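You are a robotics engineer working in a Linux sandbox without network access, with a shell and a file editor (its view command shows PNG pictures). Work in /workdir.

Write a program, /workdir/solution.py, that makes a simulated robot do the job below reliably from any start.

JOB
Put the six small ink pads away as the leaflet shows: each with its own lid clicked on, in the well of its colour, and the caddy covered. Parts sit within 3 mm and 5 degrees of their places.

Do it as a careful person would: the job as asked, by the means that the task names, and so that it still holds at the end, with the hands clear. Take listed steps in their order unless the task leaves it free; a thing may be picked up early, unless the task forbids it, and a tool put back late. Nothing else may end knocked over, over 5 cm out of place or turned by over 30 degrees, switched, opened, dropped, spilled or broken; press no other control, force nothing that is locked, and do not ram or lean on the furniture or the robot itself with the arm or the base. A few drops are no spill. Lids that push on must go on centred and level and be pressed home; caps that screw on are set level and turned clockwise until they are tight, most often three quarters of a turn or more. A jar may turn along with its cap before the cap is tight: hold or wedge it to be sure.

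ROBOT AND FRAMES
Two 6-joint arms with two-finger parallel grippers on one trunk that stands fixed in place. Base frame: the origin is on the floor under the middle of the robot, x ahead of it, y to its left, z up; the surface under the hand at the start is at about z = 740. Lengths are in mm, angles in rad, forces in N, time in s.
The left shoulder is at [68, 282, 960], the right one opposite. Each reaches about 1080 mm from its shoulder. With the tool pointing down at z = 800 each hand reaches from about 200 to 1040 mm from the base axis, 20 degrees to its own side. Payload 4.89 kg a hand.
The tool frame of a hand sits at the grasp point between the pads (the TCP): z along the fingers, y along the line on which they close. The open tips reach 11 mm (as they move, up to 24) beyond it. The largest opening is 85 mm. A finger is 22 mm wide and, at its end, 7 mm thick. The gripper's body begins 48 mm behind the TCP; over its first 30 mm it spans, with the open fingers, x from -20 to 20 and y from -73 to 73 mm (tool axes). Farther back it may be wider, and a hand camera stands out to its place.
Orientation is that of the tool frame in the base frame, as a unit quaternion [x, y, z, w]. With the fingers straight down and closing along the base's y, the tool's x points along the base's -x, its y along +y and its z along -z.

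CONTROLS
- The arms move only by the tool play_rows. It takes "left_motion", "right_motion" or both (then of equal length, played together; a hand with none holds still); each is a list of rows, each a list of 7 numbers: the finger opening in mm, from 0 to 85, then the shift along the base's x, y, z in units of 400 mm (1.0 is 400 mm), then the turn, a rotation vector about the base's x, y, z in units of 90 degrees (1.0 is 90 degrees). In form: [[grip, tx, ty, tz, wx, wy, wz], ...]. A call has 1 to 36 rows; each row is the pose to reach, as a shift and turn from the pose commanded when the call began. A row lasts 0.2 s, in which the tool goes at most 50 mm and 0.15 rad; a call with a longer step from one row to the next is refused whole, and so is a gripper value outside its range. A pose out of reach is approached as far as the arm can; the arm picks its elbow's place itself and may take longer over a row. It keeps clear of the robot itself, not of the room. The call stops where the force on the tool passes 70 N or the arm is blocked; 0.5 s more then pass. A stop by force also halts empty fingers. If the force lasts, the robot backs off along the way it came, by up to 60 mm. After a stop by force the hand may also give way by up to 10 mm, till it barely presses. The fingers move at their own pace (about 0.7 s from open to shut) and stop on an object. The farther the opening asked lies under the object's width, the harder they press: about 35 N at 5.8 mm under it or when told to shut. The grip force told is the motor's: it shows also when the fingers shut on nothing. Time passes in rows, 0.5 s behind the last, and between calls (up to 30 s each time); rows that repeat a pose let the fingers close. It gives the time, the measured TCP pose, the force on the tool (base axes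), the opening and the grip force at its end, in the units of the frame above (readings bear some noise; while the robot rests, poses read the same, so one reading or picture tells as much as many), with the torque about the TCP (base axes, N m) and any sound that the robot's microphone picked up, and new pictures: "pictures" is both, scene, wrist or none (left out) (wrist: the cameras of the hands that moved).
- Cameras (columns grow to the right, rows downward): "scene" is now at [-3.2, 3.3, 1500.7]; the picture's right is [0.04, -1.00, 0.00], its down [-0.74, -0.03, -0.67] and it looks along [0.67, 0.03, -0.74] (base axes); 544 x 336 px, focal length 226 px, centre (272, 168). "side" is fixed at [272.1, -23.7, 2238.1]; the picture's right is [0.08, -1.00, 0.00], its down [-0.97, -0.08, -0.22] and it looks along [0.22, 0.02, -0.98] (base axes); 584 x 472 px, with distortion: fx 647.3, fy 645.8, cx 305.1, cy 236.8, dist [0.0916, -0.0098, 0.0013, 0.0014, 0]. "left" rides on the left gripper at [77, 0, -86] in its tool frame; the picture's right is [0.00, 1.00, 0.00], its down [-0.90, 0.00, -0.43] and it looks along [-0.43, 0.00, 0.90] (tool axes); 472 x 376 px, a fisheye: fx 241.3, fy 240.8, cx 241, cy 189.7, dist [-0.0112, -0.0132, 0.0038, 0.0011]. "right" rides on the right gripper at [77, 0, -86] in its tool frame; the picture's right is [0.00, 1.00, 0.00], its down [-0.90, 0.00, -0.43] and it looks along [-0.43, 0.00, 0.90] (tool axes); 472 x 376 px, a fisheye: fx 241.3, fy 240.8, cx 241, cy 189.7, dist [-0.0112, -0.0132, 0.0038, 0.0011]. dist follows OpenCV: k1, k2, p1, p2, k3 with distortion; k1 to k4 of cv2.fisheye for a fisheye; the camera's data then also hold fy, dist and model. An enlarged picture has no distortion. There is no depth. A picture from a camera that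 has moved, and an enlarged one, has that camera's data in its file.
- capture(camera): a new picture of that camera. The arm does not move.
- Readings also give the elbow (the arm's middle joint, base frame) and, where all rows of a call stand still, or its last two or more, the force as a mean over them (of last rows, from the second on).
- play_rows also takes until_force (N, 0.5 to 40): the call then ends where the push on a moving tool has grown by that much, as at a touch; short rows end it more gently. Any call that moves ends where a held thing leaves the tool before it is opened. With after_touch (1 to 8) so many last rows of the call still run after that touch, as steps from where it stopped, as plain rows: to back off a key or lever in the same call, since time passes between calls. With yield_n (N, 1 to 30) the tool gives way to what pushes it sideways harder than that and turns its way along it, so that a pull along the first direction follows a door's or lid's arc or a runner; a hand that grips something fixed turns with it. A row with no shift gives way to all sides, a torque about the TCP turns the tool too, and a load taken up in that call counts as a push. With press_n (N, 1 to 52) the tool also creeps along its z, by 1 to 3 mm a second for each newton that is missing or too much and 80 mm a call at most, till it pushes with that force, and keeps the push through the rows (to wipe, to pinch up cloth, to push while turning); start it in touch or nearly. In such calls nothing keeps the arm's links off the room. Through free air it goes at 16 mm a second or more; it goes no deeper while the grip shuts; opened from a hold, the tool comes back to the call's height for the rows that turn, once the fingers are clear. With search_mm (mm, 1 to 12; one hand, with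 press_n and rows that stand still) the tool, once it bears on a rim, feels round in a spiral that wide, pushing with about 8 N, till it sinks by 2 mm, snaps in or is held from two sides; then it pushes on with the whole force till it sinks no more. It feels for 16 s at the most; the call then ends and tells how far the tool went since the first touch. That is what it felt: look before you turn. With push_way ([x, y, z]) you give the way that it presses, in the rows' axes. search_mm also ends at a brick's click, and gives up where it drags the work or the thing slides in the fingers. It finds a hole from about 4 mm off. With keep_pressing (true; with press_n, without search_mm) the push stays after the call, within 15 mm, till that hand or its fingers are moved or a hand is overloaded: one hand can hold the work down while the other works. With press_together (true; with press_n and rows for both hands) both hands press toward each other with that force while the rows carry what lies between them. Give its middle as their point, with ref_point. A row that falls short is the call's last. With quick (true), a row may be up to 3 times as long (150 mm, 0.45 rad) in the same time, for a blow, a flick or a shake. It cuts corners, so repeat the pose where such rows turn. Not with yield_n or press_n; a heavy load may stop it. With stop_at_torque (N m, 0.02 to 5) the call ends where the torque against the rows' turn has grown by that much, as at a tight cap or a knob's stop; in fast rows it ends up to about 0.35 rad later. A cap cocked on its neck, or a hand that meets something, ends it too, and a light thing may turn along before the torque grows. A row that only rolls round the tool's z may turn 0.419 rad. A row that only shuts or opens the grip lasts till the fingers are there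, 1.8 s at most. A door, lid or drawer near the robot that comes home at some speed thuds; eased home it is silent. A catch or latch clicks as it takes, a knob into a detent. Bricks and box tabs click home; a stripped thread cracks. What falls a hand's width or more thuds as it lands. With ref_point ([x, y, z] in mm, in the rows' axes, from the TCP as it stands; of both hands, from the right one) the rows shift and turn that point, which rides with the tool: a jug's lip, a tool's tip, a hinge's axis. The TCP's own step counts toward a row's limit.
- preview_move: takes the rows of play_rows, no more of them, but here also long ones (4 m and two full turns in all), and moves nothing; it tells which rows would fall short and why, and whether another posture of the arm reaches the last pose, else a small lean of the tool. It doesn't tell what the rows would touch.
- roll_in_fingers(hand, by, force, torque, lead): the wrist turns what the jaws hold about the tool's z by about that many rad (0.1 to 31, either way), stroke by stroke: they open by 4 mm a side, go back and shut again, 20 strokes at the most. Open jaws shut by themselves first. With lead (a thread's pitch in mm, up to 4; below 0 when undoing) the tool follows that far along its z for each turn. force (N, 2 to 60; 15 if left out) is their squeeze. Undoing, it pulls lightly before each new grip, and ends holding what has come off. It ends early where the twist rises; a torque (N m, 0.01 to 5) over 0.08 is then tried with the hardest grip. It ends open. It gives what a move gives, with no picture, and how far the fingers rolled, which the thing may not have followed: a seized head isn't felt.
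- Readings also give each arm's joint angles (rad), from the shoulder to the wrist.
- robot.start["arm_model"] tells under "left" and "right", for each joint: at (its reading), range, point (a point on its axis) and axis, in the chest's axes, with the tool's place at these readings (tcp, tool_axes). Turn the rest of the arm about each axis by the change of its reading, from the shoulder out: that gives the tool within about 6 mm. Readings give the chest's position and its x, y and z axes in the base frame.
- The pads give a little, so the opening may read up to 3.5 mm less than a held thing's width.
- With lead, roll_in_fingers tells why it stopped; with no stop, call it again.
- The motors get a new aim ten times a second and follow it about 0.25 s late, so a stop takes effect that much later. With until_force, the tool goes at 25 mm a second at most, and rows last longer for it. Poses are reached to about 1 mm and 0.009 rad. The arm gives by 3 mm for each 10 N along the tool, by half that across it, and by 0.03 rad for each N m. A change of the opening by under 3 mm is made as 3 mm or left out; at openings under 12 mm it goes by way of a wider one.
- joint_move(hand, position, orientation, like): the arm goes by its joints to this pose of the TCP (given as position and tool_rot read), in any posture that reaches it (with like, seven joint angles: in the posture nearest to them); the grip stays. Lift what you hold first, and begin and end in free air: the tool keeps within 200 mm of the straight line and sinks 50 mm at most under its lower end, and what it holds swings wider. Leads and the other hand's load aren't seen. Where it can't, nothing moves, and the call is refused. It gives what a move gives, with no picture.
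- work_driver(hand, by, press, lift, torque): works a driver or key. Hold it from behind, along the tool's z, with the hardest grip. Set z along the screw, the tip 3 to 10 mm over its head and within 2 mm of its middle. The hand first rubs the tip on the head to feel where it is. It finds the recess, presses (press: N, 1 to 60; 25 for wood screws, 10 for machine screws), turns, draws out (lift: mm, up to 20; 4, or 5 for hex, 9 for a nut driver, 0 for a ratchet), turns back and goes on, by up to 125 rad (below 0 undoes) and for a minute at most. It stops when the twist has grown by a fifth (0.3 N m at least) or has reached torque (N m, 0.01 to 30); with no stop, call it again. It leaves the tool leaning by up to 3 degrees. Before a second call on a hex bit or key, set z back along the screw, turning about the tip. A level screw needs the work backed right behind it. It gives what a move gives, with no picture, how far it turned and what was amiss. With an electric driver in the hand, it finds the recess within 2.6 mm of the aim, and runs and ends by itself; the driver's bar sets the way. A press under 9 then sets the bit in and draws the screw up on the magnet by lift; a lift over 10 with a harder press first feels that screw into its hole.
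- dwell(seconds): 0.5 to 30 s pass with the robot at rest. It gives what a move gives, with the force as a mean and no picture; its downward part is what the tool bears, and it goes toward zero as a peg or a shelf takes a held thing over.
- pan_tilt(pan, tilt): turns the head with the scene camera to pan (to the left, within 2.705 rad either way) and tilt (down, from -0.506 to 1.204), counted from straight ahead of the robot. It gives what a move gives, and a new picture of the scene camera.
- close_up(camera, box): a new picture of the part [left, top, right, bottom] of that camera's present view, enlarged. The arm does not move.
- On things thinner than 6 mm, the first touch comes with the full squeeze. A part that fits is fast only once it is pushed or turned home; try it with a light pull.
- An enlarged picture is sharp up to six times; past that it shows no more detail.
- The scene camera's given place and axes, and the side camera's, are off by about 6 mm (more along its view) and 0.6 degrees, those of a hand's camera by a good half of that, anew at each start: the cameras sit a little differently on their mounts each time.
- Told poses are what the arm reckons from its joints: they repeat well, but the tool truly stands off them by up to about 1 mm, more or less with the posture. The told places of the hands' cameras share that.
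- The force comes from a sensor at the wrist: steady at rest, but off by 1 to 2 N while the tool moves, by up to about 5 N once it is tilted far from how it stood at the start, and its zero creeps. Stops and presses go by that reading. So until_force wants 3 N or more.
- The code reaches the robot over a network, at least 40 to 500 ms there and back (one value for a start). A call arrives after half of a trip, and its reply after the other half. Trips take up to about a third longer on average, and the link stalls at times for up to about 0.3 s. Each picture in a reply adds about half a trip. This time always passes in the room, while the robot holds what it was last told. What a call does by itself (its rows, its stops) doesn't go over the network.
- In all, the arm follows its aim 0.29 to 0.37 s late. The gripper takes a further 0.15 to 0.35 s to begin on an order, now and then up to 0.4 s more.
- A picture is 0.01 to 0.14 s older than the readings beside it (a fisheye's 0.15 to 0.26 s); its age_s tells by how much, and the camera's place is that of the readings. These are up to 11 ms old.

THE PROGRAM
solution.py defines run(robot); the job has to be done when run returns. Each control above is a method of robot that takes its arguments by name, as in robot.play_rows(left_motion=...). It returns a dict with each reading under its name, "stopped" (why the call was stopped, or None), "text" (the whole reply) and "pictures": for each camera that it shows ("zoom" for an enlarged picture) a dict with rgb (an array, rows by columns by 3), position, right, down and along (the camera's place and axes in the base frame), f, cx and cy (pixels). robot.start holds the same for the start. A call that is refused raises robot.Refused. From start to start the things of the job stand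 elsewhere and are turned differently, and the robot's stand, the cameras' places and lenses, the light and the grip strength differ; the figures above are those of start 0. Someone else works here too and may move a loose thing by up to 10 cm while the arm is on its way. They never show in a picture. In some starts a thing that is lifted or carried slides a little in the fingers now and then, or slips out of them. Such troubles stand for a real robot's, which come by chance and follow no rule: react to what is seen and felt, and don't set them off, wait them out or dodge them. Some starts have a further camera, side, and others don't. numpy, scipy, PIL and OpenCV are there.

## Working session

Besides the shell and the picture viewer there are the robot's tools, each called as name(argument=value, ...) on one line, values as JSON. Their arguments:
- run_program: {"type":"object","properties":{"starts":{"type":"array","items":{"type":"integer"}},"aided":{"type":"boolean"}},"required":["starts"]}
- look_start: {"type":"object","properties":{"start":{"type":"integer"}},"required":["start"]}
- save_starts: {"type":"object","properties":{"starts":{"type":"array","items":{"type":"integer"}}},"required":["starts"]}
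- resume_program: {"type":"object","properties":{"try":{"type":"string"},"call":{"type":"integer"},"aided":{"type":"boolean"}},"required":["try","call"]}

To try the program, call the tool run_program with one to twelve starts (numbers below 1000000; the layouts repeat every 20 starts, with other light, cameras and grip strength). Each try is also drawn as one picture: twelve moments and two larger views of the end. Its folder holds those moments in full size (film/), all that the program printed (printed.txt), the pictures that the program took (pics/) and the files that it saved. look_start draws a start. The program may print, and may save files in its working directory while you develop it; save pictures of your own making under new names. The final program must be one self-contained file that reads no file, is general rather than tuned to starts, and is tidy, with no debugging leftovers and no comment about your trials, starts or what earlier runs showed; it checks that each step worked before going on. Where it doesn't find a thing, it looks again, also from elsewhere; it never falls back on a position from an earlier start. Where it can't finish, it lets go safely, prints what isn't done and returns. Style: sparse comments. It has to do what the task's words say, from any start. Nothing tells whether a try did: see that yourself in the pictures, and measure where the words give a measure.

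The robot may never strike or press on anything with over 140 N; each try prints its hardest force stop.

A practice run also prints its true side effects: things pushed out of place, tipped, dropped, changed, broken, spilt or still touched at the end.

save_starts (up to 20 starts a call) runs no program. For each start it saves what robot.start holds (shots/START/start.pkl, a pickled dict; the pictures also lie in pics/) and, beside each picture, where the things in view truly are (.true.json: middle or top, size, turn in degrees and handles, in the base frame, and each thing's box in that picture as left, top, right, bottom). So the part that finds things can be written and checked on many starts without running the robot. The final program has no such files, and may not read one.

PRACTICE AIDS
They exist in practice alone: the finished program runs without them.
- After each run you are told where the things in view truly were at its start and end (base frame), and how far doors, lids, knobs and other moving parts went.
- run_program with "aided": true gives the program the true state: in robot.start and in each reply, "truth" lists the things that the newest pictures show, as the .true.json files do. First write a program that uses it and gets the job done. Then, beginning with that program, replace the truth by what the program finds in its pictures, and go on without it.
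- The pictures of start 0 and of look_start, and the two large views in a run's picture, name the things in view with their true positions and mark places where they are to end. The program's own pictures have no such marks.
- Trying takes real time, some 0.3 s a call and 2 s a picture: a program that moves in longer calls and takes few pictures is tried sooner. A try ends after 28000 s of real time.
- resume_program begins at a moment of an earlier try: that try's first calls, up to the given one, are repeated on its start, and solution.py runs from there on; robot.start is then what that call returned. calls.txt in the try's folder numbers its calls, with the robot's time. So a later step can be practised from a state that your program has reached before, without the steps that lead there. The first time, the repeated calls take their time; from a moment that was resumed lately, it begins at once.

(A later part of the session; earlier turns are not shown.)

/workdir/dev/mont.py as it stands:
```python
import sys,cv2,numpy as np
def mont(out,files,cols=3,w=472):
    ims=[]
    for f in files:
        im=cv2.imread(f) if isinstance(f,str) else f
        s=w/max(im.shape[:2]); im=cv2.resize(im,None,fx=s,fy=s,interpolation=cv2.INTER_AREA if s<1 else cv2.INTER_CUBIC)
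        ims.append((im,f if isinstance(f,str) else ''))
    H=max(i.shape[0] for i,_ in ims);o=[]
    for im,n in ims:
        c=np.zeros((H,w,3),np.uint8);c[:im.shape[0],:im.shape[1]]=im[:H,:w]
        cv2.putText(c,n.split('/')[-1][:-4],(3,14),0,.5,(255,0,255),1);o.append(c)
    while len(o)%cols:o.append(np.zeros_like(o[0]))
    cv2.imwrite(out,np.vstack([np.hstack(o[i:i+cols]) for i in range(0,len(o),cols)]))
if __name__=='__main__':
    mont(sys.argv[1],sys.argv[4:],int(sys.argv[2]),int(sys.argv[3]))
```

```bash
cd /workdir; sed -n 520,1010p dev/main.py
```

```text
    random = np.random.default_rng(0)
    for blur in blurs:
        steps = random.normal(size=(len(poses), max(4000 // len(poses), 1), 6)) * blur * np.repeat([0.8, 0.06], 3)
        steps[:, 0] = 0
        tried = poses[:, None] + steps * random.random((*steps.shape[:2], 1))
        tried[..., 3:] = unit(tried[..., 3:])
        match = np.mean([silhouette_match(view, key, tried.reshape(-1, 6), blur) for view in views], 0).reshape(len(poses), -1)
        poses = tried[range(len(poses)), match.argmax(1)][np.argsort(-match.max(1))[:int(40 * blur ** 2)]]
    return poses[0, :3], poses[0, 3:], match.max()


def scan(view, key, z, known):
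    """Where, away from the known places, a pad or lid that may lie any way up shows best, and how well."""
    offsets = np.arange(-240, 241, 4.0)
    places = np.array([(view.eye[0] + dx, view.eye[1] + dy, z) for dx, dy in product(offsets, offsets)])
    places = places[view.shows(places) & (is_its_colour(key, view.colours(places)) > 0.5)]
    for point in known:
        places = places[off_line(view.eye, places, point) > 20]
    if not len(places):
        return None, 0.0
    axes = np.vstack([-UP, arc(1, -1)[::5], arc(1, 0)[:20:4]])
    middle, _, match = compete([view], key, np.array([(*place, *axis) for place in places for axis in axes]), np.linspace(3, 1.5, 8))
    return middle, match


def home_in(views, key, near, ray):
    """The fallen pad or lid that lies about this place and along this ray, and how well it shows."""
    random = np.random.default_rng(0)
    poses = random.normal(size=(4000, 6)) * [6, 6, 4, 1, 1, 1]
    poses[:, :3] += near + ray * random.uniform(-22, 16, (len(poses), 1))
    middle, axis, match = compete(views, key, poses, np.geomspace(3.0, 0.6, 30))
    view = max(views, key=lambda view: abs(unit(view.eye - middle) @ axis))
    cosine = unit(view.eye - middle) @ axis
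    facing, averted = (Thing(*key, middle - way * WAIST[key[0]], tilt_to(way)) for way in np.sign(cosine) * np.array([axis, -axis]))
    return facing if shows_top(view, facing) or (key[0] == "pad" and 0 < cosine < 0.7) else averted, match


def shows_top(view, thing):
    dot, ring, beyond = (view.colours(thing.at(arc(radius, HEIGHT[thing.kind]))) for radius in (6, 11.3, 16.5))
    if thing.kind == "lid":
        return np.mean(whiteness(ring) > np.maximum(whiteness(dot), whiteness(beyond)) + 5) > 0.5
    return hue_saturation(dot)[1].mean() > 0.26


def match_caddy(view, floor, filled):
    """The caddy, from the pattern of its colours; filled tells how high over the floor each of them is."""
    spots = [(patch.colour, complex(*view.point_on(patch.ray, floor + filled[patch.colour])[:2]))
             for patch in find_patches(view)]
    wells = {colour: complex(*middle) for colour, middle in WELLS.items()}
    best, caddy = 3, None
    for (a, at_a), (b, at_b) in combinations(spots, 2):
        if abs(wells[b] - wells[a]) < 80 or abs(abs(turn := (at_b - at_a) / (wells[b] - wells[a])) - 1) > 0.1:
            continue
        middle = at_a - turn * wells[a]
        offs = [min([abs(middle + turn * wells[colour] - at) for seen, at in spots if seen == colour] + [8]) for colour in HUES]
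        score = sum(1 - off / 32 for off in offs if off < 8)
        if score > best:
            best = score
            caddy = Thing("caddy", "", np.array([middle.real, middle.imag, floor]), about_z(np.degrees(np.angle(turn))))
    return caddy


def plate_contrast(view, cover):
    """Along the cover's edge, where in view: how much darker it is just outside."""
    def grey(margins):
        return np.array([brightness(view.colours(cover.at(np.vstack(box_sides(HALF_BOX + m, HEIGHT["cover"])))))
                         for m in margins]) + 10

    shown = view.shows(cover.at(np.vstack(box_sides(HALF_BOX, HEIGHT["cover"]))))
    return np.log(grey((-5, -10)).min(0) / grey((3, 7)).min(0))[shown]


def cover_likeness(view, cover):
    knob, plate = (np.median(view.colours(cover.at(ring)), 0) for ring in (arc(4, KNOB_TOP - 10), arc(45, HEIGHT["cover"])))
    contrast = plate_contrast(view, cover)
    if brightness(knob) > 0.9 * brightness(plate) or abs(wrap(hue_saturation(plate)[0] - 35)) > 30 or cover.tilt > 25:
        return 0.0
    return np.sum(contrast > 0.13) / max(len(contrast), 70)


def find_cover(view, feet):
    """The cover, as a light plate round a dark knob with its foot at about one of these heights, and its likeness."""
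    cell, knob = 3.0, feet[0] + KNOB_TOP - 12
    offsets = np.arange(-330, 331, cell)
    grid = np.stack([*np.meshgrid(view.eye[0] + offsets, view.eye[1] + offsets), np.full((len(offsets),) * 2, knob)], -1)
    grey = cv2.GaussianBlur(brightness(view.colours(grid)), (0, 0), 1.5)
    ring = cv2.circle(np.zeros((29, 29), np.uint8), (14, 14), 14, 1)
    darkness = cv2.erode(grey, ring) / (grey + 10) * view.shows(grid)
    peaks = np.argwhere((darkness == cv2.dilate(darkness, np.ones((15, 15)))) & (darkness > 1.05))
    found = [(None, 0.0)]
    for peak, foot in product(sorted(peaks, key=lambda p: -darkness[tuple(p)])[:4], feet):
        middle = view.point_on(grid[tuple(peak)] - view.eye, foot + KNOB_TOP - 12) - (KNOB_TOP - 12) * UP
        guess = max((Thing("cover", "", middle, about_z(yaw)) for yaw in range(-90, 90, 4)),
                    key=lambda cover: np.clip(plate_contrast(view, cover), -0.1, 0.3).sum())
        cover, share = fit(view, guess, (14, 8, 4, 2, 1))
        found.append((cover, min(share, cover_likeness(view, cover))))
    return max(found, key=lambda entry: entry[1])


def calibrate(pictures, caddy, height=10.0):
    """The camera's mount and the caddy that best explain several views of the empty caddy."""
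    slack = np.array([8, 8, 8, 0.01, 0.01, 0.01, 20, 20, height, 0.01, 0.01, 0.2])
    x = np.zeros(12)
    for reach in (7, 5, 3, 2, 0.9, 0.9):
        traces = [trace(View(picture, x[:6]), caddy.moved(x[6:]), reach, HUES) for picture in pictures]

        def all_misses(x):
            return np.concatenate([misses(View(picture, x[:6]), caddy.moved(x[6:]), traced)
                                   for picture, traced in zip(pictures, traces)])

        x = least_squares(lambda x: np.r_[all_misses(x), x / slack], x, x_scale=slack,
                          loss="cauchy", f_scale=0.4 * reach, max_nfev=15).x
    share = min(np.mean(np.abs(misses(View(picture, x[:6]), caddy.moved(x[6:]), traced)) < 1.0)
                for picture, traced in zip(pictures, traces))
    return x[:6], caddy.moved(x[6:]), share


# ---------------------------------------------------------------- moving

def hand_points(opening):
    """Points on the outside of the fingers, their links, the gripper's body and the camera, in the tool frame."""
    sections = [(0, 0, 11), (0, 7, 11), *((back, 13, 11) for back in (9, 14, 19, 25)),
                (31, 14, 12), (37, 15, 13), (42, 16, 14), (44, 32, 14)]
    fingers = [(x * wide, side * (opening / 2 + out), TIP - back)
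               for (back, out, wide), x, side in product(sections, (-1, 0, 1), (-1, 1))]
    body = [(x * wide, y, z) for z, wide in ((-48, 20), (-80, 42), (-120, 42)) for x in (-1, 1) for y in (-40, 0, 40)]
    camera = [(77 + x, y, -70) for x in (-20, 0, 20) for y in (-25, 0, 25)]
    return np.array(fingers + body + camera)


class Arm:
    def __init__(self, robot, name):
        self.robot, self.name, self.side = robot, name, 1 if name == "left" else -1
        self.pivot = np.add(robot.start["chest position"], robot.start["arm_model"][name]["point"][0])
        self.mount = np.zeros(6)
        self.grip = 85.0
        self.held, self.width = None, 0.0
        self.snapped = False
        self.bias = {"pad": np.zeros(2), "lid": np.zeros(2)}
        self.read(robot.start)
        self.aim, self.aim_rot = self.pos, self.rot
        self.first = View(robot.start["pictures"][name], self.mount), self.pos, self.rot

    def read(self, reply):
        self.pos = np.array(reply[self.name + "_position"], float)
        self.rot = Rotation.from_quat(reply[self.name + "_tool_rot"])
        self.force = np.array(reply[self.name + "_force"], float)
        self.opening = reply[self.name + "_opening"]
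        self.snapped |= any(word in str(reply.get("heard")) for word in ("snap", "click"))

    def spare_reach(self, pos, rot):
        """How much farther upper arm and forearm could stretch at this pose."""
        along = rot.apply(UP)
        wrist = pos - 242 * along - self.pivot
        heading = np.arctan2(wrist[1], wrist[0]) + self.side * np.arcsin(134 / max(np.hypot(*wrist[:2]), 135))
        out = np.array([np.cos(heading), np.sin(heading), 0])
        link = unit(np.cross(np.cross(UP, out), along))
        end = wrist - 100 * link * np.sign(link @ out)
        return min(817 - np.hypot(end @ out, end[2]), pos[1] * self.side + 280)

    def move(self, *legs, grip=None, step=40.0, rest=0, **options):
        """Goes through (position, rotation) pairs; tells whether it got to the end."""
        self.grip = self.grip if grip is None else float(grip)
        poses, (pos, rot) = [], (self.aim, self.aim_rot)
        for goal, goal_rot in legs:
            turn = (goal_rot * rot.inv()).as_rotvec()
            count = int(np.ceil(max(np.linalg.norm(goal - pos) / step, np.linalg.norm(turn) / 0.13)))
            poses += [(pos + (goal - pos) * k / count, Rotation.from_rotvec(turn * k / count) * rot)
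                      for k in range(1, count + 1)]
            pos, rot = goal, goal_rot
        poses += [(pos, rot)] * max(rest, not poses)
        return all(self.play(poses[i:i + 36], options) for i in range(0, len(poses), 36))

    def play(self, poses, options):
        rows = [[self.grip, *((pos - self.aim) / 400).tolist(),
                 *((rot * self.aim_rot.inv()).as_rotvec() / (np.pi / 2)).tolist()] for pos, rot in poses]
        reply = self.robot.play_rows(**{self.name + "_motion": rows}, **options)
        self.read(reply)
        # Rows count from the commanded pose, which the noisy readings only nudge unless the call ended early.
        self.aim, self.aim_rot = poses[-1]
        miss, turn = self.pos - self.aim, (self.rot * self.aim_rot.inv()).as_rotvec()
        pressing = self.force[2] > 3 and not reply["stopped"]
        if not pressing:
            self.aim = self.aim + miss * np.where(np.abs(miss) > 1.5, 1.0, 0.2)
            self.aim_rot = Rotation.from_rotvec(turn * (1.0 if np.linalg.norm(turn) > 0.02 else 0.2)) * self.aim_rot
        if self.held and self.opening < max(self.width - 6, 0.7):
            self.held = None
            raise Dropped
        return not reply["stopped"] and (pressing or (np.linalg.norm(miss) < 3 and np.linalg.norm(turn) < 0.03))

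    def shift(self, by, **options):
        return self.move((self.aim + by, self.aim_rot), **options)

    def feel_to(self, pos):
        """Goes slowly towards pos; tells whether it touched something."""
        far = np.linalg.norm(pos - self.aim) > 25
        return not self.move((pos, self.aim_rot), step=4.0 if far else 2.0, until_force=4.0)

    def travel(self, pos, rot, safe, grip=None):
        """Up to the safe height, across and down; tells whether it got there."""
        for _ in range(2):
            here, there = (np.array([*p[:2], max(p[2], safe)]) for p in (self.aim, pos))
            near = apart(self.aim, pos) < 20 and degrees_between(rot, self.aim_rot) < 10
            legs = [] if near else [(here, self.aim_rot), (there, rot)]
            if self.move(*legs, (pos, rot), grip=grip, step=30.0 if self.held else 42.0, rest=2):
                return True
        return False

    def picture(self, around=None):
        """The whole view of the hand's camera, or an enlarged one that holds these points."""
        self.robot.__dict__["n"] = self.robot.__dict__.get("n", -1) + 1
        dbg(f"   [{self.robot.n}]", end="")
        box = None
        if around is not None:
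            view, pos, rot = self.first
            pixels = view.project(pos + (rot * self.rot.inv()).apply(around - self.pos))
            middle, half = (pixels.max(0) + pixels.min(0)) / 2, np.maximum(np.ptp(pixels, axis=0) / 2, 40)
            box = np.clip([middle - half, middle + half], 0, view.rgb.shape[1::-1])
        if box is not None and np.ptp(box, axis=0).min() > 30:
            reply, name = self.robot.close_up(camera=self.name, box=[int(v) for v in box.ravel()]), "zoom"
        else:
            reply, name = self.robot.capture(camera=self.name), self.name
        before = self.pos
        if self.name + "_position" in reply:
            self.read(reply)
        LOG.append(dict(arm=self.name, pos=self.pos, quat=self.rot.as_quat(), opening=self.opening, mount=self.mount, drift=self.pos - before))
        return {**reply["pictures"][name], "hand": (self.pos, self.rot, self.opening)}

    def look(self, around=None):
        return View(self.picture(around), self.mount)

    def take(self, thing):
        """Notes where a thing sits in the fingers."""
        self.held = replace(thing, foot=self.rot.inv().apply(thing.foot - self.pos), rot=self.rot.inv() * thing.rot)

    def load(self):
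        return replace(self.held, foot=self.pos + self.rot.apply(self.held.foot), rot=self.rot * self.held.rot)

    def pose_for(self, foot, yaw, axis=UP):
        """The pose that stands the held thing at foot."""
        rot = hand_rot(yaw, LEAN)
        rot = turn_between(rot.apply(self.held.axis), axis) * rot
        return foot - rot.apply(self.held.foot), rot

    @property
    def lean(self):
        """How the hand leans when the held thing is upright."""
        return np.degrees(np.arctan2(-self.held.axis[0], -self.held.axis[2]))

    @property
    def quarters(self):
        """How many quarter turns from upright the hand can set the held thing down."""
        excess = (np.mean(FULL_LEANS) - self.lean) / 90
        return int(excess + 0.45 * np.sign(excess))

    @property
    def yaw(self):
        x, y, _ = self.aim_rot.apply([0, 1, 0])
        return np.degrees(np.arctan2(-x, y))

    def shut_on(self, thing, width):
        """Tells whether the fingers stopped at about this width."""
        self.width, before = width, self.grip
        self.move(grip=max(width - 10, 0))
        dbg(f"   shut {self.opening}")
        if max(width - 4.8, 1) < self.opening < width + 2:
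            self.take(thing)
        else:
            self.move(grip=before)
        return self.held is not None

    def let_go(self, rise=HOVER):
        self.held = None
        self.move(grip=self.width + 7)
        self.shift(rise * UP, rest=2)


@dataclass
class Grasp:
    arm: Arm
    pos: np.ndarray
    rot: Rotation
    width: float
    opening: float
    hover: np.ndarray


def grasp_pose(thing, yaw, lean):
    """The pose with the fingers' lower corner just above what the thing stands in."""
    thing, side = thing.outwardly(), np.copysign(1, lean)
    frame = tilt_to(thing.axis) * about_z(yaw)
    corner = thing.foot + frame.apply([-7.8 * side * np.cos(np.radians(2 * lean)), 0, TIP_ABOVE_FOOT[thing.kind]])
    rot = frame * hand_rot(0, lean)
    return corner - rot.apply([11 * side, 0, TIP]), rot


def grasp_styles(thing):
    """Ways to take a thing: the hand's lean to it, a shift in the tool frame, the width gripped and a handicap."""
    tilt, width = thing.outwardly().tilt, WIDTH[thing.kind]
    yield LEAN, (0, 0, 0), width, 0
    for lean in (0, 28) if tilt < 10 else (0, -tilt, tilt, LEAN - tilt, LEAN + tilt):
        shifts = (0,) if not thing.is_round else (0, -3, 4, 8) if abs(lean) < 60 else (7, 0, 14)
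        for shift in shifts:
            handicap = abs(shift - shifts[0]) + 15 * (not FULL_LEANS[1] <= lean <= FULL_LEANS[0])
            yield lean, (shift * np.copysign(1, lean), 0, 0), width, handicap
    if thing.kind == "lid" and thing.tilt > 135:
        for lean, side in product((0, -min(tilt, 30), min(tilt, 30)), (-1, 1)):
            yield lean, (2 * np.copysign(1, lean), side * (RADIUS - RIM_WIDTH / 2), -4), RIM_WIDTH, 25


def likeliest_offset(expected, missed):
    """Where to try next, ahead of and beside the place seen; depth makes the first less sure."""
    grid = np.stack(np.meshgrid(*[np.arange(-3.5, 3.6, 0.25)] * 2), -1)
    belief = (1 + ((grid / [1.6, 1.0]) ** 2).sum(-1)) ** -3
    for miss in missed:
        belief *= 1 - 0.85 * np.exp(-(np.linalg.norm(expected + grid - miss, axis=-1) / 0.8) ** 4)
    return expected + grid.reshape(-1, 2)[gaussian_filter(belief, 1.5).argmax()]


# ---------------------------------------------------------------- the job

class Job:
    def __init__(self, robot):
        self.arms = [Arm(robot, "left"), Arm(robot, "right")]
        self.active = None
        self.floor = TABLE + 14
        self.caddy = None
        self.front = None
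        self.things = {}
        self.last_seen = {}
        self.done = set()
        self.clicked = set()
        self.snagged, self.bad_spots = [], []
        self.side = 1

    # ------------------------------------------------------------ places

    @property
    def safe(self):
        return self.floor + HEIGHT["caddy"] + 52

    def seat(self, kind, colour):
        """Where a thing's foot belongs."""
        if kind == "cover":
            return self.caddy.at([0, 0, HEIGHT["caddy"] - LIP])
        return self.caddy.at([*WELLS[colour], SHOULDER if kind == "lid" else 0])

    def is_seated(self, thing):
        seat = self.seat(*thing.key)
        if thing.kind == "cover":
            return apart(thing.foot, seat) < 8 and abs(thing.bounds(0)[:, 2].max() - HEIGHT["cover"] - seat[2]) < 3.5
        return apart(thing.foot, seat) < 4 and abs(thing.foot[2] - seat[2]) < 2.5 and thing.tilt < 4

    def in_caddy(self, point):
        return (np.abs(self.caddy.rot.inv().apply(point - self.caddy.foot)[:2]) < HALF_BOX).all()

    def is_well(self, view, thing):
        """An empty well looks like a pad that is too low or, by its rim, like one that hovers before it."""
        if thing.kind != "pad" or not self.in_caddy(thing.top):
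            return False
        in_line = off_line(view.eye, thing.top, self.seat(*thing.key) + DECK * UP) < 7
        return thing.foot[2] < self.floor - 6 or (in_line and thing.foot[2] > self.floor + 16)

    def others(self, thing):
        known = [other for key, other in self.things.items() if key != thing.key]
        return [other for other in known + [self.caddy] if apart(other.foot, thing.foot) < 320]

    def set_caddy(self, caddy):
        self.caddy = replace(caddy, foot=np.array([*caddy.foot[:2], self.floor]), rot=about_z(caddy.yaw))
        for key in self.done:
            self.things[key] = Thing(*key, self.seat(*key))

    def use(self, arm):
        if self.active not in (arm, None):
            self.park(self.active)
        self.active = arm
        return arm

    def park(self, arm):
        arm.travel(np.array([450.0, 520 * arm.side, TABLE + 280]), hand_rot(0, 0), self.safe)

    def go_look(self, arm, pos, rot):
        """Goes as near to a viewing pose as the arm reaches well."""
        for _ in range(60):
            if arm.spare_reach(pos, rot) > 15:
                break
            pos = pos + 8 * unit((arm.pivot - pos) * [1, 1, 0])
        self.use(arm).travel(pos, rot, self.safe, grip=None if arm.held else 85)

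    # ------------------------------------------------------------ finding

    def stops(self, arm, closer):
        """Viewing poses over the arm's half of the table: a few, or more and closer ones from other sides."""
        stops = [(710, 80, 220, 0, 8), (520, 80, 220, 0, 0), (520, 380, 220, 0, 0), (750, 420, 220, 0, 8)]
        if closer:
            stops = [(x, y, 170, yaw, 0) for x, yaw in ((860, -70), (680, 50), (480, -50)) for y in (60, 290, 520)]
        return [(np.array([x, y * arm.side, TABLE + up]), hand_rot(yaw * arm.side, lean)) for x, y, up, yaw, lean in stops]

    def tour(self):
        left, right = self.arms
        return [(arm, pose) for arm, closer in ((right, False), (left, False), (left, True), (right, True))
                for pose in self.stops(arm, closer)]

    def match_caddy(self, view):
        filled = {colour: SHOULDER + HEIGHT["lid"] if ("lid", colour) in self.done else
                  HEIGHT["pad"] if ("pad", colour) in self.done else 0.0 for colour in HUES}
        return match_caddy(view, self.floor, filled)

    def find_caddy(self, arm):
        """Measures the caddy anew, looking from further places until it is found."""
        empty = [colour for colour in HUES if ("pad", colour) not in self.done]
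        near = [(35, 0, 150), (60, 0, 220), (60, 110, 200), (60, -110, 200)] if self.caddy else []
        poses = [(self.caddy.foot + [-back, aside, up], hand_rot(0, 5)) for back, aside, up in near]
        for pose in poses + self.stops(arm, False) + self.stops(arm, True):
            self.go_look(arm, *pose)
            view = arm.look()
            guess = self.match_caddy(view)
            if guess:
                caddy, share = fit(view, guess, (4, 2, 1, 1), height=4, tilt=0.005, empty=empty)
                dbg(f"   caddy {guess.foot.round(1)} {guess.yaw:.1f} -> {caddy.foot.round(1)} {caddy.yaw:.2f} share {share:.2f}")
                if share > 0.5:
                    self.set_caddy(caddy)
                    return
        raise Trouble("the caddy isn't to be seen")

    def calibrate(self, arm):
        """Finds out how the hand's camera sits; gives the pictures and the caddy as they show it."""
        for _ in range(4):
            pictures = []
            for back, up, yaw, lean in ((60, 130, 0, 25), (0, 90, 0, LEAN), (25, 125, 65 * arm.side, 0),
                                        (25, 125, -65 * arm.side, 0), (40, 150, 0, -5)):
                self.go_look(arm, self.caddy.foot + [-back, 0, up], hand_rot(yaw, lean))
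                pictures.append(arm.picture(self.caddy.bounds(0)))
            mount, caddy, share = calibrate(pictures, self.match_caddy(View(pictures[-1], arm.mount)) or self.caddy)
            dbg(f"{arm.name} mount {np.round(mount * [1, 1, 1, 1e3, 1e3, 1e3], 2).tolist()} caddy {caddy.foot.round(1)} {caddy.yaw:.1f} share {share:.2f}")
            if share > 0.55:
                arm.mount = mount
                self.set_caddy(caddy)
                return pictures, caddy
            self.find_caddy(arm)
        raise Trouble("the caddy isn't to be seen clearly")

    def inspect(self, arm, view):
        """Maps the cover, and each patch of colour that the map doesn't explain, from an enlarged picture."""
        checked = []
        for patch in find_patches(view):
            place = view.point_on(patch.ray, self.floor + 10)
            distance = np.linalg.norm(place - view.eye)
            if (distance > (270 if self.in_caddy(place) else 480) or not 6 < patch.size * distance < 27
                    or any(off_line(view.eye, place, top) < 14 for top in checked + [t.top for t in self.things.values()])):
                continue
            checked.append(place)
            for thing in sight(arm.look(Thing("pad", "", place - 10 * UP).bounds(20))):
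                dbg(f"   sighted {thing} {thing.foot.round(1)} tilt {thing.tilt:.0f} from {distance:.0f}")
                taken = any(key == thing.key or (key[0] == thing.kind and np.linalg.norm(self.seat(*key) - thing.foot) < 8)
                            for key in self.done)
                if not taken and not self.is_well(view, thing) and (distance < 270 or not self.in_caddy(thing.top)):
                    self.things[thing.key] = thing
        if COVER not in self.things:
            cover, likeness = find_cover(view, self.floor + np.array([-BOTTOM, 12, 28]))
            dbg(f"   cover likeness {likeness:.2f}")
            if likeness > 0.6:
                self.things[COVER] = cover

    def get_ready(self):
        self.park(self.arms[1])
        self.find_caddy(self.arms[0])
        self.front = self.caddy.foot[:2] - [160, 0]
        surveys = [self.calibrate(arm) for arm in self.arms]
        self.floor = np.mean([caddy.foot[2] for _, caddy in surveys])
        for arm, (pictures, caddy) in zip(self.arms, surveys):
            self.set_caddy(caddy)
            arm.mount = calibrate(pictures, self.caddy, height=1e-3)[0]
            dbg(f"final {arm.name} mount {np.round(arm.mount * [1, 1, 1, 1e3, 1e3, 1e3], 2).tolist()}")
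        for arm, pose in self.tour():
            if len(self.things) < len(STEPS):
                self.go_look(arm, *pose)
                self.inspect(arm, arm.look())

    def looks_at(self, place):
        """Hands and poses to see a place from three sides."""
        poses = [(np.array([*place[:2], self.floor + 135]) - about_z(yaw).apply([back, 0, 0]), hand_rot(yaw, lean))
                 for back, yaw, lean in ((-35, 0, 0), (40, 60, 5), (70, -60, 15))]
        arm = max(self.arms, key=lambda arm: min(arm.spare_reach(*poses[0]), 0) + 5 * (arm is self.active))
        return [(arm, pose) for pose in poses]

    def find_fallen(self, view, key, ruled_out):
        """A pad or lid on its side or upside down, if the view hints at one, and how well it shows."""
        known = [thing for thing in self.things.values() if thing.is_round]
        bare = [thing.top for thing in known if not (key[0] == "lid" and thing.kind == "pad" and self.in_caddy(thing.top))]
        place, match = scan(view, key, self.floor + 14, bare + ruled_out)
```

```bash
cd /workdir; sed -n 1010,1500p dev/main.py
```

```text
        place, match = scan(view, key, self.floor + 14, bare + ruled_out)
        dbg(f"   scan {match:.2f}")
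        if match < 0.58:
            return None, 0.0
        ruled_out.append(place)
        views = []
        for arm, pose in self.looks_at(place):
            self.go_look(arm, *pose)
            views.append(arm.look(Thing(*key, place - 10 * UP).bounds(22)))
        thing, match = home_in(views, key, place, unit(place - view.eye))
        dbg(f"   fallen {thing} {thing.waist.round(1)} axis {thing.axis.round(2)} match {match:.2f}")
        if (thing.waist[2] < TABLE or match < (0.42 if self.in_caddy(thing.waist) else 0.55)
                or any(np.linalg.norm(other.waist - thing.waist) < 9 for other in known)):
            return None, 0.0
        return thing, match

    def forget(self, key):
        if key in self.things:
            self.last_seen[key] = self.things.pop(key).foot

    def search(self, key):
        """Looks for a thing round its last known place, in the caddy, and then all over the table."""
        self.forget(key)
        looks, ruled_out = self.looks_at(self.last_seen[key]) if key in self.last_seen else [], []
        fallen, match = None, 0.0
        for arm, pose in looks + self.looks_at(self.caddy.foot) + self.tour():
            self.go_look(arm, *pose)
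            view = arm.look()
            self.inspect(arm, view)
            if key in self.things:
                return
            if key != COVER:
                fallen, match = max((fallen, match), self.find_fallen(view, key, ruled_out), key=lambda found: found[1])
            if fallen and match > (0.53 if self.in_caddy(fallen.waist) and key in self.last_seen else 0.62):
                break
        if fallen is None:
            raise Trouble("it isn't to be seen")
        self.things[key] = fallen

    # ------------------------------------------------------------ taking

    def covering_yaw(self, cover, yaw):
        """The hand's yaw that lines the cover up with the caddy, if it is taken at this yaw."""
        return wrap(yaw + self.caddy.yaw - cover.yaw, 180)

    def reaches_seat(self, arm, thing, yaw):
        standing = replace(thing, foot=self.seat(*thing.key), rot=LEVEL)
        yaws = [self.covering_yaw(thing, yaw)] if thing.kind == "cover" else (0, -20 * arm.side)
        poses = [grasp_pose(standing, y, LEAN) for y in yaws]
        return max(arm.spare_reach(pos + HOVER * UP, rot) for pos, rot in poses)

    def plan_grasp(self, thing):
        """The grasp with room for the fingers that, if it can be, also serves for putting the thing in."""
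        others, body = self.others(thing), thing.outwardly()
        ground = body.foot[2] - RADIUS * np.sin(np.radians(body.tilt))
        best, choice = -np.inf, None
        for yaw, (lean, shift, width, handicap) in product(range(-110, 111, 10), grasp_styles(thing)):
            pos, rot = grasp_pose(thing, yaw, lean)
            pos = pos + rot.apply(shift)
            hover = pos + HOVER * (rot.apply(-UP) if width == RIM_WIDTH else body.axis if body.tilt < 25 else UP)
            if rot.apply(UP)[2] > -0.7:
                continue
            handicap += abs(yaw) / 15 + 2 * body.tilt * abs(rot.apply([0, 1, 0])[2]) * (width != RIM_WIDTH)
            handicap += 60 * sum(np.exp(-(degrees_between(rot, snagged) / 25) ** 2) for snagged in self.snagged)
            if thing.kind == "cover":
                handicap += abs(self.covering_yaw(thing, yaw)) / 15 + abs(wrap(yaw - thing.yaw, 180)) / 15
            for play in (10,) if width == RIM_WIDTH else (16, 8):
                points = pos + rot.apply(hand_points(width + play))
                room = min([other.gap(points) for other in others] + [8])
                squeeze = min(room - 1, 0) + min(points[:, 2].min() - ground - 1.5, 0)
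                for arm in self.arms:
                    spare = min(arm.spare_reach(pos, rot), arm.spare_reach(hover, rot))
                    if spare < 6:
                        continue
                    score = 4 * room + 20 * squeeze + play / 2 + min(spare, 30) / 3 - handicap
                    if lean == LEAN and body is thing:
                        to_seat = self.reaches_seat(arm, thing, yaw)
                        score += 20 + (20 + min(to_seat, 30) / 3 if to_seat > 10 else 0)
                    if arm is self.active:
                        score += 2 + 2 * (abs(yaw - arm.yaw) < 5)
                    if score > best:
                        best, choice = score, Grasp(arm, pos, rot, width, width + play, hover)
        if choice is None:
            raise Trouble("it lies out of reach")
        return choice

    def measure(self, arm, thing):
        """A close look at a loose thing; None if it isn't there."""
        if thing.kind == "cover":
            on_caddy = thing.foot[2] > self.floor + 5
            if on_caddy:  # from anywhere else its edges blend with the walls
                self.go_look(arm, thing.top + [-10, 45 * arm.side, 115], hand_rot(65 * arm.side, 0))
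            view = arm.look(thing.bounds(15) if on_caddy else None)
            seen, share = fit(view, thing, (10, 5, 2, 1))
            dbg(f"   saw cover at {seen.foot.round(1)} tilt {seen.tilt:.1f} yaw {seen.yaw:.2f} share {share:.2f} likeness {cover_likeness(view, seen):.2f}")
            if min(share, cover_likeness(view, seen)) < 0.5:
                return None
        else:
            view = arm.look(thing.bounds(10))
            seen = spot(view, thing, 25)
            if seen is None or seen.key != thing.key or self.is_well(view, seen):
                dbg(f"   no {thing}")
                return None
            dbg(f"   saw {seen} at {seen.foot.round(1)} tilt {seen.tilt:.1f} hue {hue_of(view, seen):.0f}")
        seen = settle(view, seen, UP, 2.5 if seen.is_round else 1.2)
        ground = min(self.floor - np.array([14, BOTTOM, 0]), key=lambda z: abs(z - seen.foot[2]))
        return at_height(view, seen, ground) if seen.tilt < 1 and abs(ground - seen.foot[2]) < 2.5 else seen

    def approach(self, key):
        """Brings a hand over the thing and returns its grasp, planned from a fresh look."""
        if key not in self.things:
            self.search(key)
        before, steady, grasp = None, False, self.plan_grasp(self.things[key])
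        for _ in range(10):
            arm = self.use(grasp.arm)
            arm.travel(grasp.hover, grasp.rot, self.safe, grip=grasp.opening)
            if steady or self.things[key].tilt > 45:
                return grasp
            seen = self.measure(arm, self.things[key])
            if seen:
                self.things[key] = seen
            else:
                self.search(key)
            grasp = self.plan_grasp(self.things[key])
            if (seen and grasp.arm is arm and np.linalg.norm(grasp.hover - arm.aim) < 15
                    and degrees_between(grasp.rot, arm.aim_rot) < 12):
                return grasp
            before, steady = self.things[key], before and apart(before.foot, self.things[key].foot) < 3
        raise Trouble("it can't be measured")

    def pick(self, thing, grasp):
        """Takes the thing and lifts it; tells whether it is in the fingers."""
        arm = grasp.arm
        arm.move((grasp.pos + 35 * unit(grasp.hover - grasp.pos), grasp.rot), grip=grasp.opening)
        arm.feel_to(grasp.pos)
        dbg(f"   snag at {(arm.pos - grasp.pos).round(1)}\n" * bool(np.linalg.norm(arm.pos - grasp.pos) > 3), end="")
        if np.linalg.norm(arm.pos - grasp.pos) < 5.5:
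            arm.shut_on(thing, grasp.width)
        arm.move((grasp.hover, grasp.rot), step=20.0)
        if not arm.held:
            self.snagged.append(grasp.rot)
            if len(self.snagged) > 1 and thing.is_round and self.in_caddy(thing.waist):
                self.draw_inwards(arm, thing)
            self.forget(thing.key)
        return arm.held is not None

    def draw_inwards(self, arm, thing):
        """With a fingertip on the outer half of its top, draws a thing away from the caddy's walls."""
        way = unit((self.caddy.foot - thing.waist) * [1, 1, 0])
        rot = hand_rot(wrap(np.degrees(np.arctan2(-way[0], way[1])), 180), 0)
        pos = thing.waist - 5 * way + SHUT_TIP[2] * UP
        arm.travel(pos + 40 * UP, rot, self.safe, grip=0)
        arm.move(rest=4)
        if arm.feel_to(pos):
            dbg(f"   nudge at {(arm.pos - pos)[2]:.1f} {arm.force}", end="")
            arm.shift(20 * way, step=2.0, press_n=4, push_way=[0, 0, -1])
            dbg(f" -> {(arm.pos - pos)[2]:.1f} {arm.force}")
        arm.shift(HOVER * UP)
        self.snagged = []

    # ------------------------------------------------------------ putting

    def plan_release(self, arm, foot):
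        """The hand's yaw with most room and reach for standing the held pad or lid at foot; None if there is none."""
        others = self.others(replace(arm.held, foot=foot))
        best, choice = -np.inf, None
        for yaw in range(-60, 61, 5):
            pos, rot = arm.pose_for(foot, yaw)
            points = pos + rot.apply(hand_points(2 * RADIUS + 7))
            room = min([other.gap(points) for other in others] + [3])
            spare = min(arm.spare_reach(pos, rot), arm.spare_reach(pos + HOVER * UP, rot))
            score = 4 * room + min(spare, 30) / 5 - abs(yaw) / 20
            if spare > 6 and score > best:
                best, choice = score, yaw
        return choice

    def free_spot(self, arm):
        """A clear place on the board and the hand's yaw there; for a pad or lid one that both hands reach."""
        load = arm.load()
        if load.kind == "cover":
            return self.caddy.foot + [0, 275 * arm.side, -BOTTOM], self.covering_yaw(load, arm.yaw)
        others = [thing for key, thing in self.things.items() if key != load.key] + [self.caddy]
        wanted = np.array([*self.front, self.floor - BOTTOM])
        leans = FULL_LEANS if arm.quarters else [arm.lean]

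        def cost(choice):
            place, yaw = choice
            standing = load.laid(place, 0, 0)
            poses = [grasp_pose(standing, yaw, lean) for lean in leans]
            points = np.vstack([pos + rot.apply(hand_points(2 * RADIUS + 7)) for pos, rot in poses])
            room = min(min(thing.gap(place[None]) - RADIUS - 25, thing.gap(points)) for thing in others)
            spare = min(arm.spare_reach(pos + HOVER * UP, rot) for pos, rot in poses)
            shared = min(other.spare_reach(place + 80 * UP, hand_rot(0, LEAN)) for other in self.arms)
            failures = sum(abs(place[0] - spot[0]) < 20 and yaw == spot_yaw for spot, spot_yaw in self.bad_spots)
            return (20 * max(10 - min(room, spare), 0) + 5 * max(20 - shared, 0) + abs(yaw) / 2 + 100 * failures
                    + apart(place, wanted) + 2 * abs(place[0] - wanted[0]))

        places = [wanted + [dx, dy, 0] for dx in (-180, -150, -30, -15, 0, 20) for dy in range(-300, 301, 20)]
        return min(product(places, (0, 35 * arm.side, 70 * arm.side)), key=cost)

    def set_down(self, arm):
        """Stands the held thing upright on a free place; if it is too far round, by quarter turns with a new grasp each."""
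        place, yaw = self.free_spot(self.use(arm))
        arm.travel(place + 80 * UP, hand_rot(yaw, LEAN) if arm.held.is_round else arm.pose_for(place, yaw)[1], self.safe)
        while arm.held:
            by_rim = arm.width == RIM_WIDTH
            quarters = 2 if by_rim else arm.quarters
            goal = arm.held.laid(place, yaw, quarters)
            pos, rot = arm.pose_for(goal.foot, yaw, goal.axis)
            arm.move((pos + 25 * UP, rot), (pos + 10 * UP, rot), step=15.0)
            if arm.feel_to(pos - 12 * UP) and arm.pos[2] > pos[2] + 4:
                dbg(f"   early touch {(arm.pos - pos)[2]:.1f} {arm.force}")
                arm.feel_to(pos - 12 * UP)
            self.things[goal.key] = thing = arm.load()
            dbg(f"   set down {thing} at {thing.foot.round(1)} quarters {quarters} yaw {yaw} touch {(arm.pos - pos)[2]:.1f}")
            arm.let_go(rise=2)
            if quarters and not by_rim:
                pos, rot = grasp_pose(thing, yaw, FULL_LEANS[quarters == 1])
                if arm.move(((arm.aim + pos) / 2 + 10 * UP, hand_rot(yaw, np.mean(FULL_LEANS))), (pos + 4 * UP, rot), rest=2):
                    arm.feel_to(pos)
                    arm.shut_on(thing, arm.width)
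                if not arm.held:
                    self.forget(thing.key)
                    self.bad_spots.append((place, yaw))
            arm.shift((25 if arm.held else HOVER) * UP, step=20.0)

    def sight_load(self, arm, view):
        """Notes how the held pad or lid sits in the fingers; tells whether it was seen."""
        load = arm.load()
        seen = spot(view, load, 20)
        if seen is None:
            dbg("   load unseen")
            return False
        dbg(f"   in hand {(seen.foot - load.foot).round(2)} tilt {seen.tilt:.1f}", end="")
        seen = settle(view, seen, load.axis, 2.5 if load.kind == "pad" else 1.5)
        dbg(f" -> {(seen.foot - load.foot).round(2)}")
        arm.take(seen)
        if seen.key != load.key:
            del self.things[load.key]
            raise Trouble("it has another colour")
        return True

    def sight_target(self, view, target):
        """Notes where the caddy is from a well or a pad in it, and gives how far that is off; None if it isn't seen."""
        found = spot(view, target, 25, tilt=1e-4)
        if found is None or found.key != target.key or abs(found.foot[2] - self.floor) > 5:
            dbg("   no target")
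            return None
        dbg(f"   target off {(found.foot - target.foot).round(2)}")
        self.set_caddy(replace(self.caddy, foot=self.caddy.foot + found.foot - target.foot))
        return found.foot - target.foot

    def insert(self, arm):
        """Lowers the held pad into its well, or the lid onto its pad; tells whether it got there."""
        (kind, colour), missed, unseen = arm.held.key, [], 0
        into_well = kind == "pad" or colour in self.clicked
        for _ in range(6):
            foot, target = self.seat(kind, colour), Thing("well" if into_well else "pad", colour, self.seat("pad", colour))
            yaw = self.plan_release(arm, foot)
            if yaw is None:
                return False
            pos, rot = arm.pose_for(foot, yaw)
            arm.travel(pos + HOVER * UP, rot, self.safe)

            # One picture shows both, so that the camera's errors cancel.
            view = arm.look(np.vstack([arm.load().bounds(3), target.bounds(5)]))
            if not self.sight_load(arm, view) and missed:
                return False
            shift = self.sight_target(view, target)
            if shift is None:
                if (unseen := unseen + 1) > 2:
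                    self.done.discard(("pad", colour))
                    return False
                self.find_caddy(arm)
                continue
            foot = foot + shift
            pos, rot = arm.pose_for(foot, yaw)
            if degrees_between(rot, arm.aim_rot) > 3:
                continue
            is_free = arm.move((pos + 30 * UP, rot), (pos + 14 * UP, rot), step=5.0, until_force=10.0)
            dbg(f"   BLOCKED {(arm.pos - pos).round(1)} {arm.force}\n" * (not is_free), end="")
            for _ in range(3 if is_free else 0):
                goal = pos + about_z(yaw).apply([*likeliest_offset(arm.bias[kind], missed), 0])
                arm.move((goal + 11 * UP, rot))
                arm.feel_to(goal - 5 * UP)
                off = about_z(-yaw).apply(arm.load().foot - foot)
                dbg(f"   touch {off.round(2)} for {about_z(-yaw).apply(goal - pos)[:2].round(2)} yaw {yaw} {arm.name} True")
                if off[2] < -3.5:
                    break
                if off[2] < 3.3:
                    arm.bias[kind] = (arm.bias[kind] + off[:2]) / 2 if missed else arm.bias[kind]
                    return True
                missed.append(off[:2])
            arm.shift(HOVER * UP)
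        return False

    def press(self, arm, lid, limit):
        """Pushes down in small steps until the lid clicks, the force is reached or the hand sinks."""
        start = arm.aim
        for _ in range(12):
            if arm.snapped or arm.force[2] > limit or arm.pos[2] < start[2] - 4:
                break
            arm.shift(-3 * UP)
        dbg(f"   pressed {arm.force} sank {arm.pos[2] - start[2]:.1f} snapped {arm.snapped}")
        arm.move((np.array([*start[:2], arm.pos[2]]), arm.aim_rot))
        if arm.snapped:
            self.clicked.add(lid.colour)

    def press_from_above(self, arm, lid):
        rot = hand_rot(arm.yaw, LEAN)
        pos = lid.top - rot.apply(SHUT_TIP)
        arm.move((pos + 30 * UP, rot), grip=0)
        arm.move(rest=4)
        arm.feel_to(pos - 4 * UP)
        self.press(arm, lid, 46)
        arm.shift(HOVER * UP, rest=2)

    def put_part(self, key):
        """Puts a pad or lid in; tells whether it is seen in its place, and a lid was heard to click."""
        grasp = self.approach(key)
        arm, thing = grasp.arm, self.things[key]
        needs_click = thing.kind == "lid" and thing.colour not in self.clicked
        arm.snapped = False
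        if needs_click or not self.is_seated(thing):
            if not self.pick(thing, grasp):
                return False
            if abs(arm.lean - LEAN) > 5 or not self.insert(arm):
                self.set_down(arm)
                return False
            if needs_click:
                self.press(arm, thing, 24)
            self.things[key] = Thing(*key, self.seat(*key))
            arm.let_go()
            thing = self.measure(arm, self.things[key])
        if thing and needs_click and thing.colour not in self.clicked and self.is_seated(thing):
            self.press_from_above(arm, thing)
            thing = self.measure(arm, thing)
        if thing is None:
            return False
        self.things[key] = thing
        return self.is_seated(thing) and (thing.kind == "pad" or thing.colour in self.clicked)

    def check_lids(self, arm):
        """Tells whether all lids are seen in their places."""
        self.find_caddy(arm)
        view = arm.look(self.caddy.bounds(0))
        for colour in HUES:
            lid, share = fit(view, self.things["lid", colour], (2.0, 1.0, 0.5), height=1, tilt=0.02)
            dbg(f"   check {colour} {(lid.foot - self.seat(*lid.key)).round(1)} {share:.2f}")
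            if share < 0.5 or not self.is_seated(lid):
                self.done.discard(lid.key)
        return self.done.issuperset(STEPS[:-1])

    def put_cover(self):
        """Puts the cover on; tells whether it is seen in its place."""
        if COVER not in self.things:
            self.search(COVER)
        in_the_way = apart(self.things[COVER].foot, self.caddy.foot) < 180
        if not in_the_way and not self.check_lids(self.plan_grasp(self.things[COVER]).arm):
            return False
        grasp = self.approach(COVER)
        arm = grasp.arm
        if not self.pick(self.things[COVER], grasp):
            return False
        if in_the_way or not self.close_caddy(arm):
            self.set_down(arm)
            return False
        self.things[COVER] = arm.load()
        arm.let_go()
        cover = self.measure(arm, self.things[COVER])
        if cover is None:
            return False
        dbg(f"   cover off {(cover.foot - self.seat(*COVER)).round(1)} tilt {cover.tilt:.1f}")
        self.things[COVER] = cover
        return self.is_seated(cover)

    def sight_cover(self, arm):
        """Notes how the cover has turned in the fingers, and where it has slid to along them, if that is clear."""
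        view, load, across = arm.look(), arm.load(), arm.rot.apply([0, 1, 0])
        seen, share = fit(view, load, (12, 6, 3, 1.5, 1), height=2, tilt=0.05)
        dbg(f"   in hand {(seen.foot - load.foot).round(2)} rot {(seen.rot * load.rot.inv()).as_rotvec(degrees=True).round(1)} share {share:.2f}")
        centred = replace(seen, foot=seen.foot - across * ((seen.foot - load.foot) @ across))
        seen, share = fit(view, centred, (3, 1.5, 1), aside=0.1, height=0.1, tilt=0.05)
        dbg(f"   fixed {(seen.foot - load.foot).round(2)} rot {(seen.rot * load.rot.inv()).as_rotvec(degrees=True).round(1)} share {share:.2f}")
        if share > 0.5:
            arm.take(seen if np.linalg.norm(seen.foot - load.foot) > 2.5 else replace(seen, foot=load.foot))

    def close_caddy(self, arm):
        """Dips a corner of the held cover's lip in, then an end, squares the caddy up with that and lays the cover flat."""
        foot = self.seat(*COVER)
        pos, rot = self.use(arm).pose_for(foot, self.covering_yaw(arm.load(), arm.yaw))
        arm.travel(pos + rot.apply([25, 0, 0]) + 40 * UP, rot, self.safe + 10)
        self.sight_cover(arm)
        pos, rot = arm.pose_for(foot, self.covering_yaw(arm.load(), arm.yaw))
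        self.side = -self.side  # or the caddy would creep away
        signs = np.array([-1 if abs(self.caddy.yaw) < 90 else 1, self.side])

        def outward(xy):
            return self.caddy.rot.apply([*(signs * xy), 0])

        def pose(shift, slope, height=1.2):
            corner, tilt = foot + outward(HALF_BOX - WALL), tilt_to(unit(UP + outward(slope)))
            return corner + tilt.apply(pos - corner) + outward(shift) + height * UP, tilt * rot

        cornerwise, endwise, flat = (0.045, 0.07), (0, 0.07), (0, 0)
        arm.move(pose((-5, -5), cornerwise, 30), pose((-5, -5), cornerwise, 12), step=15.0)
        dipped = not arm.feel_to(pose((-5, -5), cornerwise)[0])
        dbg(f"   dipped {dipped} {arm.pos[2] - pose((-5, -5), cornerwise)[0][2]:.1f} force {arm.force}")
        if dipped:
            arm.move(pose((2.5, -4), cornerwise), pose((2.5, -4), endwise), step=1.5)
            dbg(f"   drawn force {arm.force}")
            arm.move(pose((0, -2), endwise), pose((0, 6), endwise), step=1.5)
            dbg(f"   drawn force {arm.force}")
            arm.move(pose((0, 5.6), flat), step=1.0)
            dbg(f"   flat force {arm.force}")
            touched = arm.feel_to(pose((0, 5.6), flat, -5)[0])
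            dbg(f"   touch {(arm.load().foot - foot).round(2)} {touched} force {arm.force}")
            if touched and abs(arm.load().foot[2] - foot[2]) < 2.5:
                self.set_caddy(replace(self.caddy, foot=arm.load().foot))
                return True
        arm.shift(HOVER * UP)
        return False

    def attempt(self, key):
        dbg(f"{key[1]} {key[0]}")
        try:
            return self.put_cover() if key == COVER else self.put_part(key)
        except Dropped:
            print(f"{name(key)}: slipped out of the fingers")
            arm = self.active
            dbg(f"   dropped near {arm.pos.round()} opening {arm.opening}")
            self.forget(key)
            self.last_seen[key] = arm.pos
            arm.shift(max(self.safe - arm.aim[2], 0) * UP)
            return False

    def next_step(self, tries):
        for key in STEPS:
            needs = STEPS[:-1] if key == COVER else [("pad", key[1])] if key[0] == "lid" else []
            if key not in self.done and tries[key] < 12 and self.done.issuperset(needs):
                return key
        return None

    def work(self):
        self.get_ready()
        for key, thing in sorted(self.things.items()):
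            dbg("map", thing, thing.foot.round(), round(thing.tilt))
        self.put_all()

    def put_all(self):
        tries = Counter()
        while key := self.next_step(tries):
            tries[key] += 1
            try:
                if self.attempt(key):
                    self.done.add(key)
                    self.snagged = []
            except Trouble as trouble:
                print(f"{name(key)}: {trouble}")
                tries[key] += 5
                self.free_hands()

    def free_hands(self):
        for arm in self.arms:
            if arm.held:
                with suppress(Dropped):
                    self.set_down(arm)

    def withdraw(self):
        self.free_hands()
        for arm in self.arms:
            self.park(arm)


LOG = []


def dbg(*a, **k):
    with open("debug.txt", "a") as f:
        print(*a, **k, file=f)


def run(robot):
    np.set_printoptions(suppress=True)
    try:
        run_(robot)
    finally:
        import pickle
        pickle.dump(LOG, open("log.pkl", "wb"))
```

```bash
cd /workdir; sed -n 1500,1530p dev/main.py; ls runs/032_start84/pics | sed -n 60,80p; cat dev/util.py; cat dev/ed.py; cat dev/b2.sh
```

```text
def run_(robot):
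    job = Job(robot)
    try:
        job.work()
    except (Trouble, robot.Refused) as trouble:
        print("Stopped:", trouble)
    job.withdraw()
    left = [name(key) for key in STEPS if key not in job.done]
    print("Not done: " + ", ".join(left) if left else "All pads are put away and the caddy is covered.")
054_zoom.png
057_left.json
057_left.png
059_left.json
059_left.png
060_zoom.json
060_zoom.png
061_zoom.json
061_zoom.png
064_left.json
064_left.png
065_zoom.json
065_zoom.png
066_zoom.json
066_zoom.png
068_left.json
068_left.png
069_zoom.json
069_zoom.png
070_zoom.json
070_zoom.png
import sys,json,glob,pickle,re,os
sys.path.insert(0,'/workdir/dev')
from main import *
from mont import mont
np.set_printoptions(precision=2,suppress=True,linewidth=200)
def loadpic(f):
    f=f.replace('.png','');d=json.load(open(f+'.json'))
    d={k:(np.array(v) if isinstance(v,list) else v) for k,v in d.items()}
    d['rgb']=cv2.imread(f+'.png')[:,:,::-1].copy();return d
def dbgfile(run): return run+'/debug.txt' if os.path.exists(run+'/debug.txt') else run+'/printed.txt'
def mounts(run):
    m={}
    for l in open(dbgfile(run)):
        r=re.search(r'(left|right) mount (\[.*?\])',l)
        if r:m[r[1]]=np.array(eval(r[2]))/[1,1,1,1e3,1e3,1e3]
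    return m
def draw(v,things,empty=(),s=2):
    im=cv2.resize(v.rgb[:,:,::-1],None,fx=s,fy=s)
    for t in things:
        if t is None: continue
        for P,m in outline(t,v,empty):
            for u in v.project(t.at(P)): cv2.circle(im,(int((u[0]+.5)*s),int((u[1]+.5)*s)),1,(255,0,255),-1)
        u=v.project(t.top);cv2.putText(im,f'{t.colour[:1]}{t.kind[0]}{t.foot[2]:.0f}',(int(u[0]*s)+12,int(u[1]*s)-12),0,.6,(0,0,0),2)
    return im
def pics(run): return [f for f in sorted(glob.glob(run+'/pics/*.png'),key=lambda f:int(f.split('/')[-1].split('_')[0])) if not f.split('/')[-1].startswith('000_')]
class Mock:
    def __init__(s,n): s.start=pickle.load(open(f'/workdir/shots/{n}/start.pkl','rb'))

def views(run):
    """all pictures of a run as Views (final mounts)"""
    L=pickle.load(open(run+'/log.pkl','rb'));m=mounts(run);fs=pics(run)
    class V:
        log=L;files=fs
        def pic(s,n): return {**loadpic(fs[n]),'hand':(L[n]['pos'],Rotation.from_quat(L[n]['quat']),L[n]['opening'])}
        def __getitem__(s,n): return View(s.pic(n),m.get(L[n]['arm'],np.zeros(6)))
        def __len__(s): return len(L)
    return V()
class Ed:
    def __init__(s,f='/workdir/dev/main.py'): s.f=f;s.s=open(f).read()
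    def swap(s,a,b,new):
        assert s.s.count(a)==1,(a,s.s.count(a));i=s.s.index(a);j=s.s.index(b,i+1);s.s=s.s[:i]+new+s.s[j:]
    def rep(s,a,b,n=1):
        assert s.s.count(a)==n,(a,s.s.count(a));s.s=s.s.replace(a,b)
    def save(s): compile(s.s,s.f,'exec');open(s.f,'w').write(s.s)
#!/bin/bash
for R in "$@"; do bash dev/brief.sh $R | sed -E 's/ n\.[0-9]+\.*//g; s/\[dropped near [^]]*\] opening [0-9.]+\]//g; s/ ?\[final[^]]*\]\]//g; s/ axis / /g; s/ match / /g; s/fallen [a-z]+ [a-z]+ //g; s/\[snag at \[[^]]* (-?[0-9.]+) *\]\]/X\1/g; s/ \| [a-z][PL]: s[0-9]* T-?[0-9.]+[lr]-?[0-9]*( P[0-9]+[TF]( s P[0-9]+T)?)? s( \||$)/ ok\3/g; s/\.\.+/./g; s/mmm+//' | cut -c1-2600; done
```

```bash
cd /workdir; bash dev/b2.sh runs/032_start86 runs/032_start80 runs/032_start85 | cut -c1-260 | head -120
```

```text
== runs/032_start86
ready: K lz753.7/0.90 rz754.2/0.89.c1.0. ok | bP: s T1.0l s ok | yP: s T-0.1l s ok | rP: s  | rP:. s T0.5l40 s ok | bL: s T1.9l P20T s ok | yL: s T1.3l P26F s P30T s ok | rL: s T1.6r P18T s | C: K s fixed4/0.97 T4.1 D0(3.9) | C: K s T1.3 s [cover off [ 0.1 -1.
All pads are put away and the caddy is covered.
== runs/032_start80
ready: K lz753.7/0.88 rz753.5/0.87.c1.0. ok | bP: s T0.8l s ok | yP: s T1.0l-40 s ok | rP: s T0.6l35 s ok | bL: s T1.8l P20T s | gL: s shut30.4 | gL:. s T1.8r P22F s P26T s ok | oL: s T2.0r P17T s | rL: s  | rL:. s T1.8r P17F s P24T s | C: K s T0.1 s [cover of
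All pads are put away and the caddy is covered.
== runs/032_start85
ready: K lz754.3/0.90 rz754.1/0.89.c1.0. ok | bP: s  | bP:. [#61 [772.2 143.6 775.6] [ 0. -0.03 -1. ] 0.62] D-2 D1 D0 ok | gP: s T0.3l40 s ok | oP: s T-0.1l s | rP: s  | rP:. s T0.4l40 s ok | bL: s T1.5l P21T s ok | yL: s T1.6l P18T s ok | rL: s T1.4l P14T s |
All pads are put away and the caddy is covered.
```

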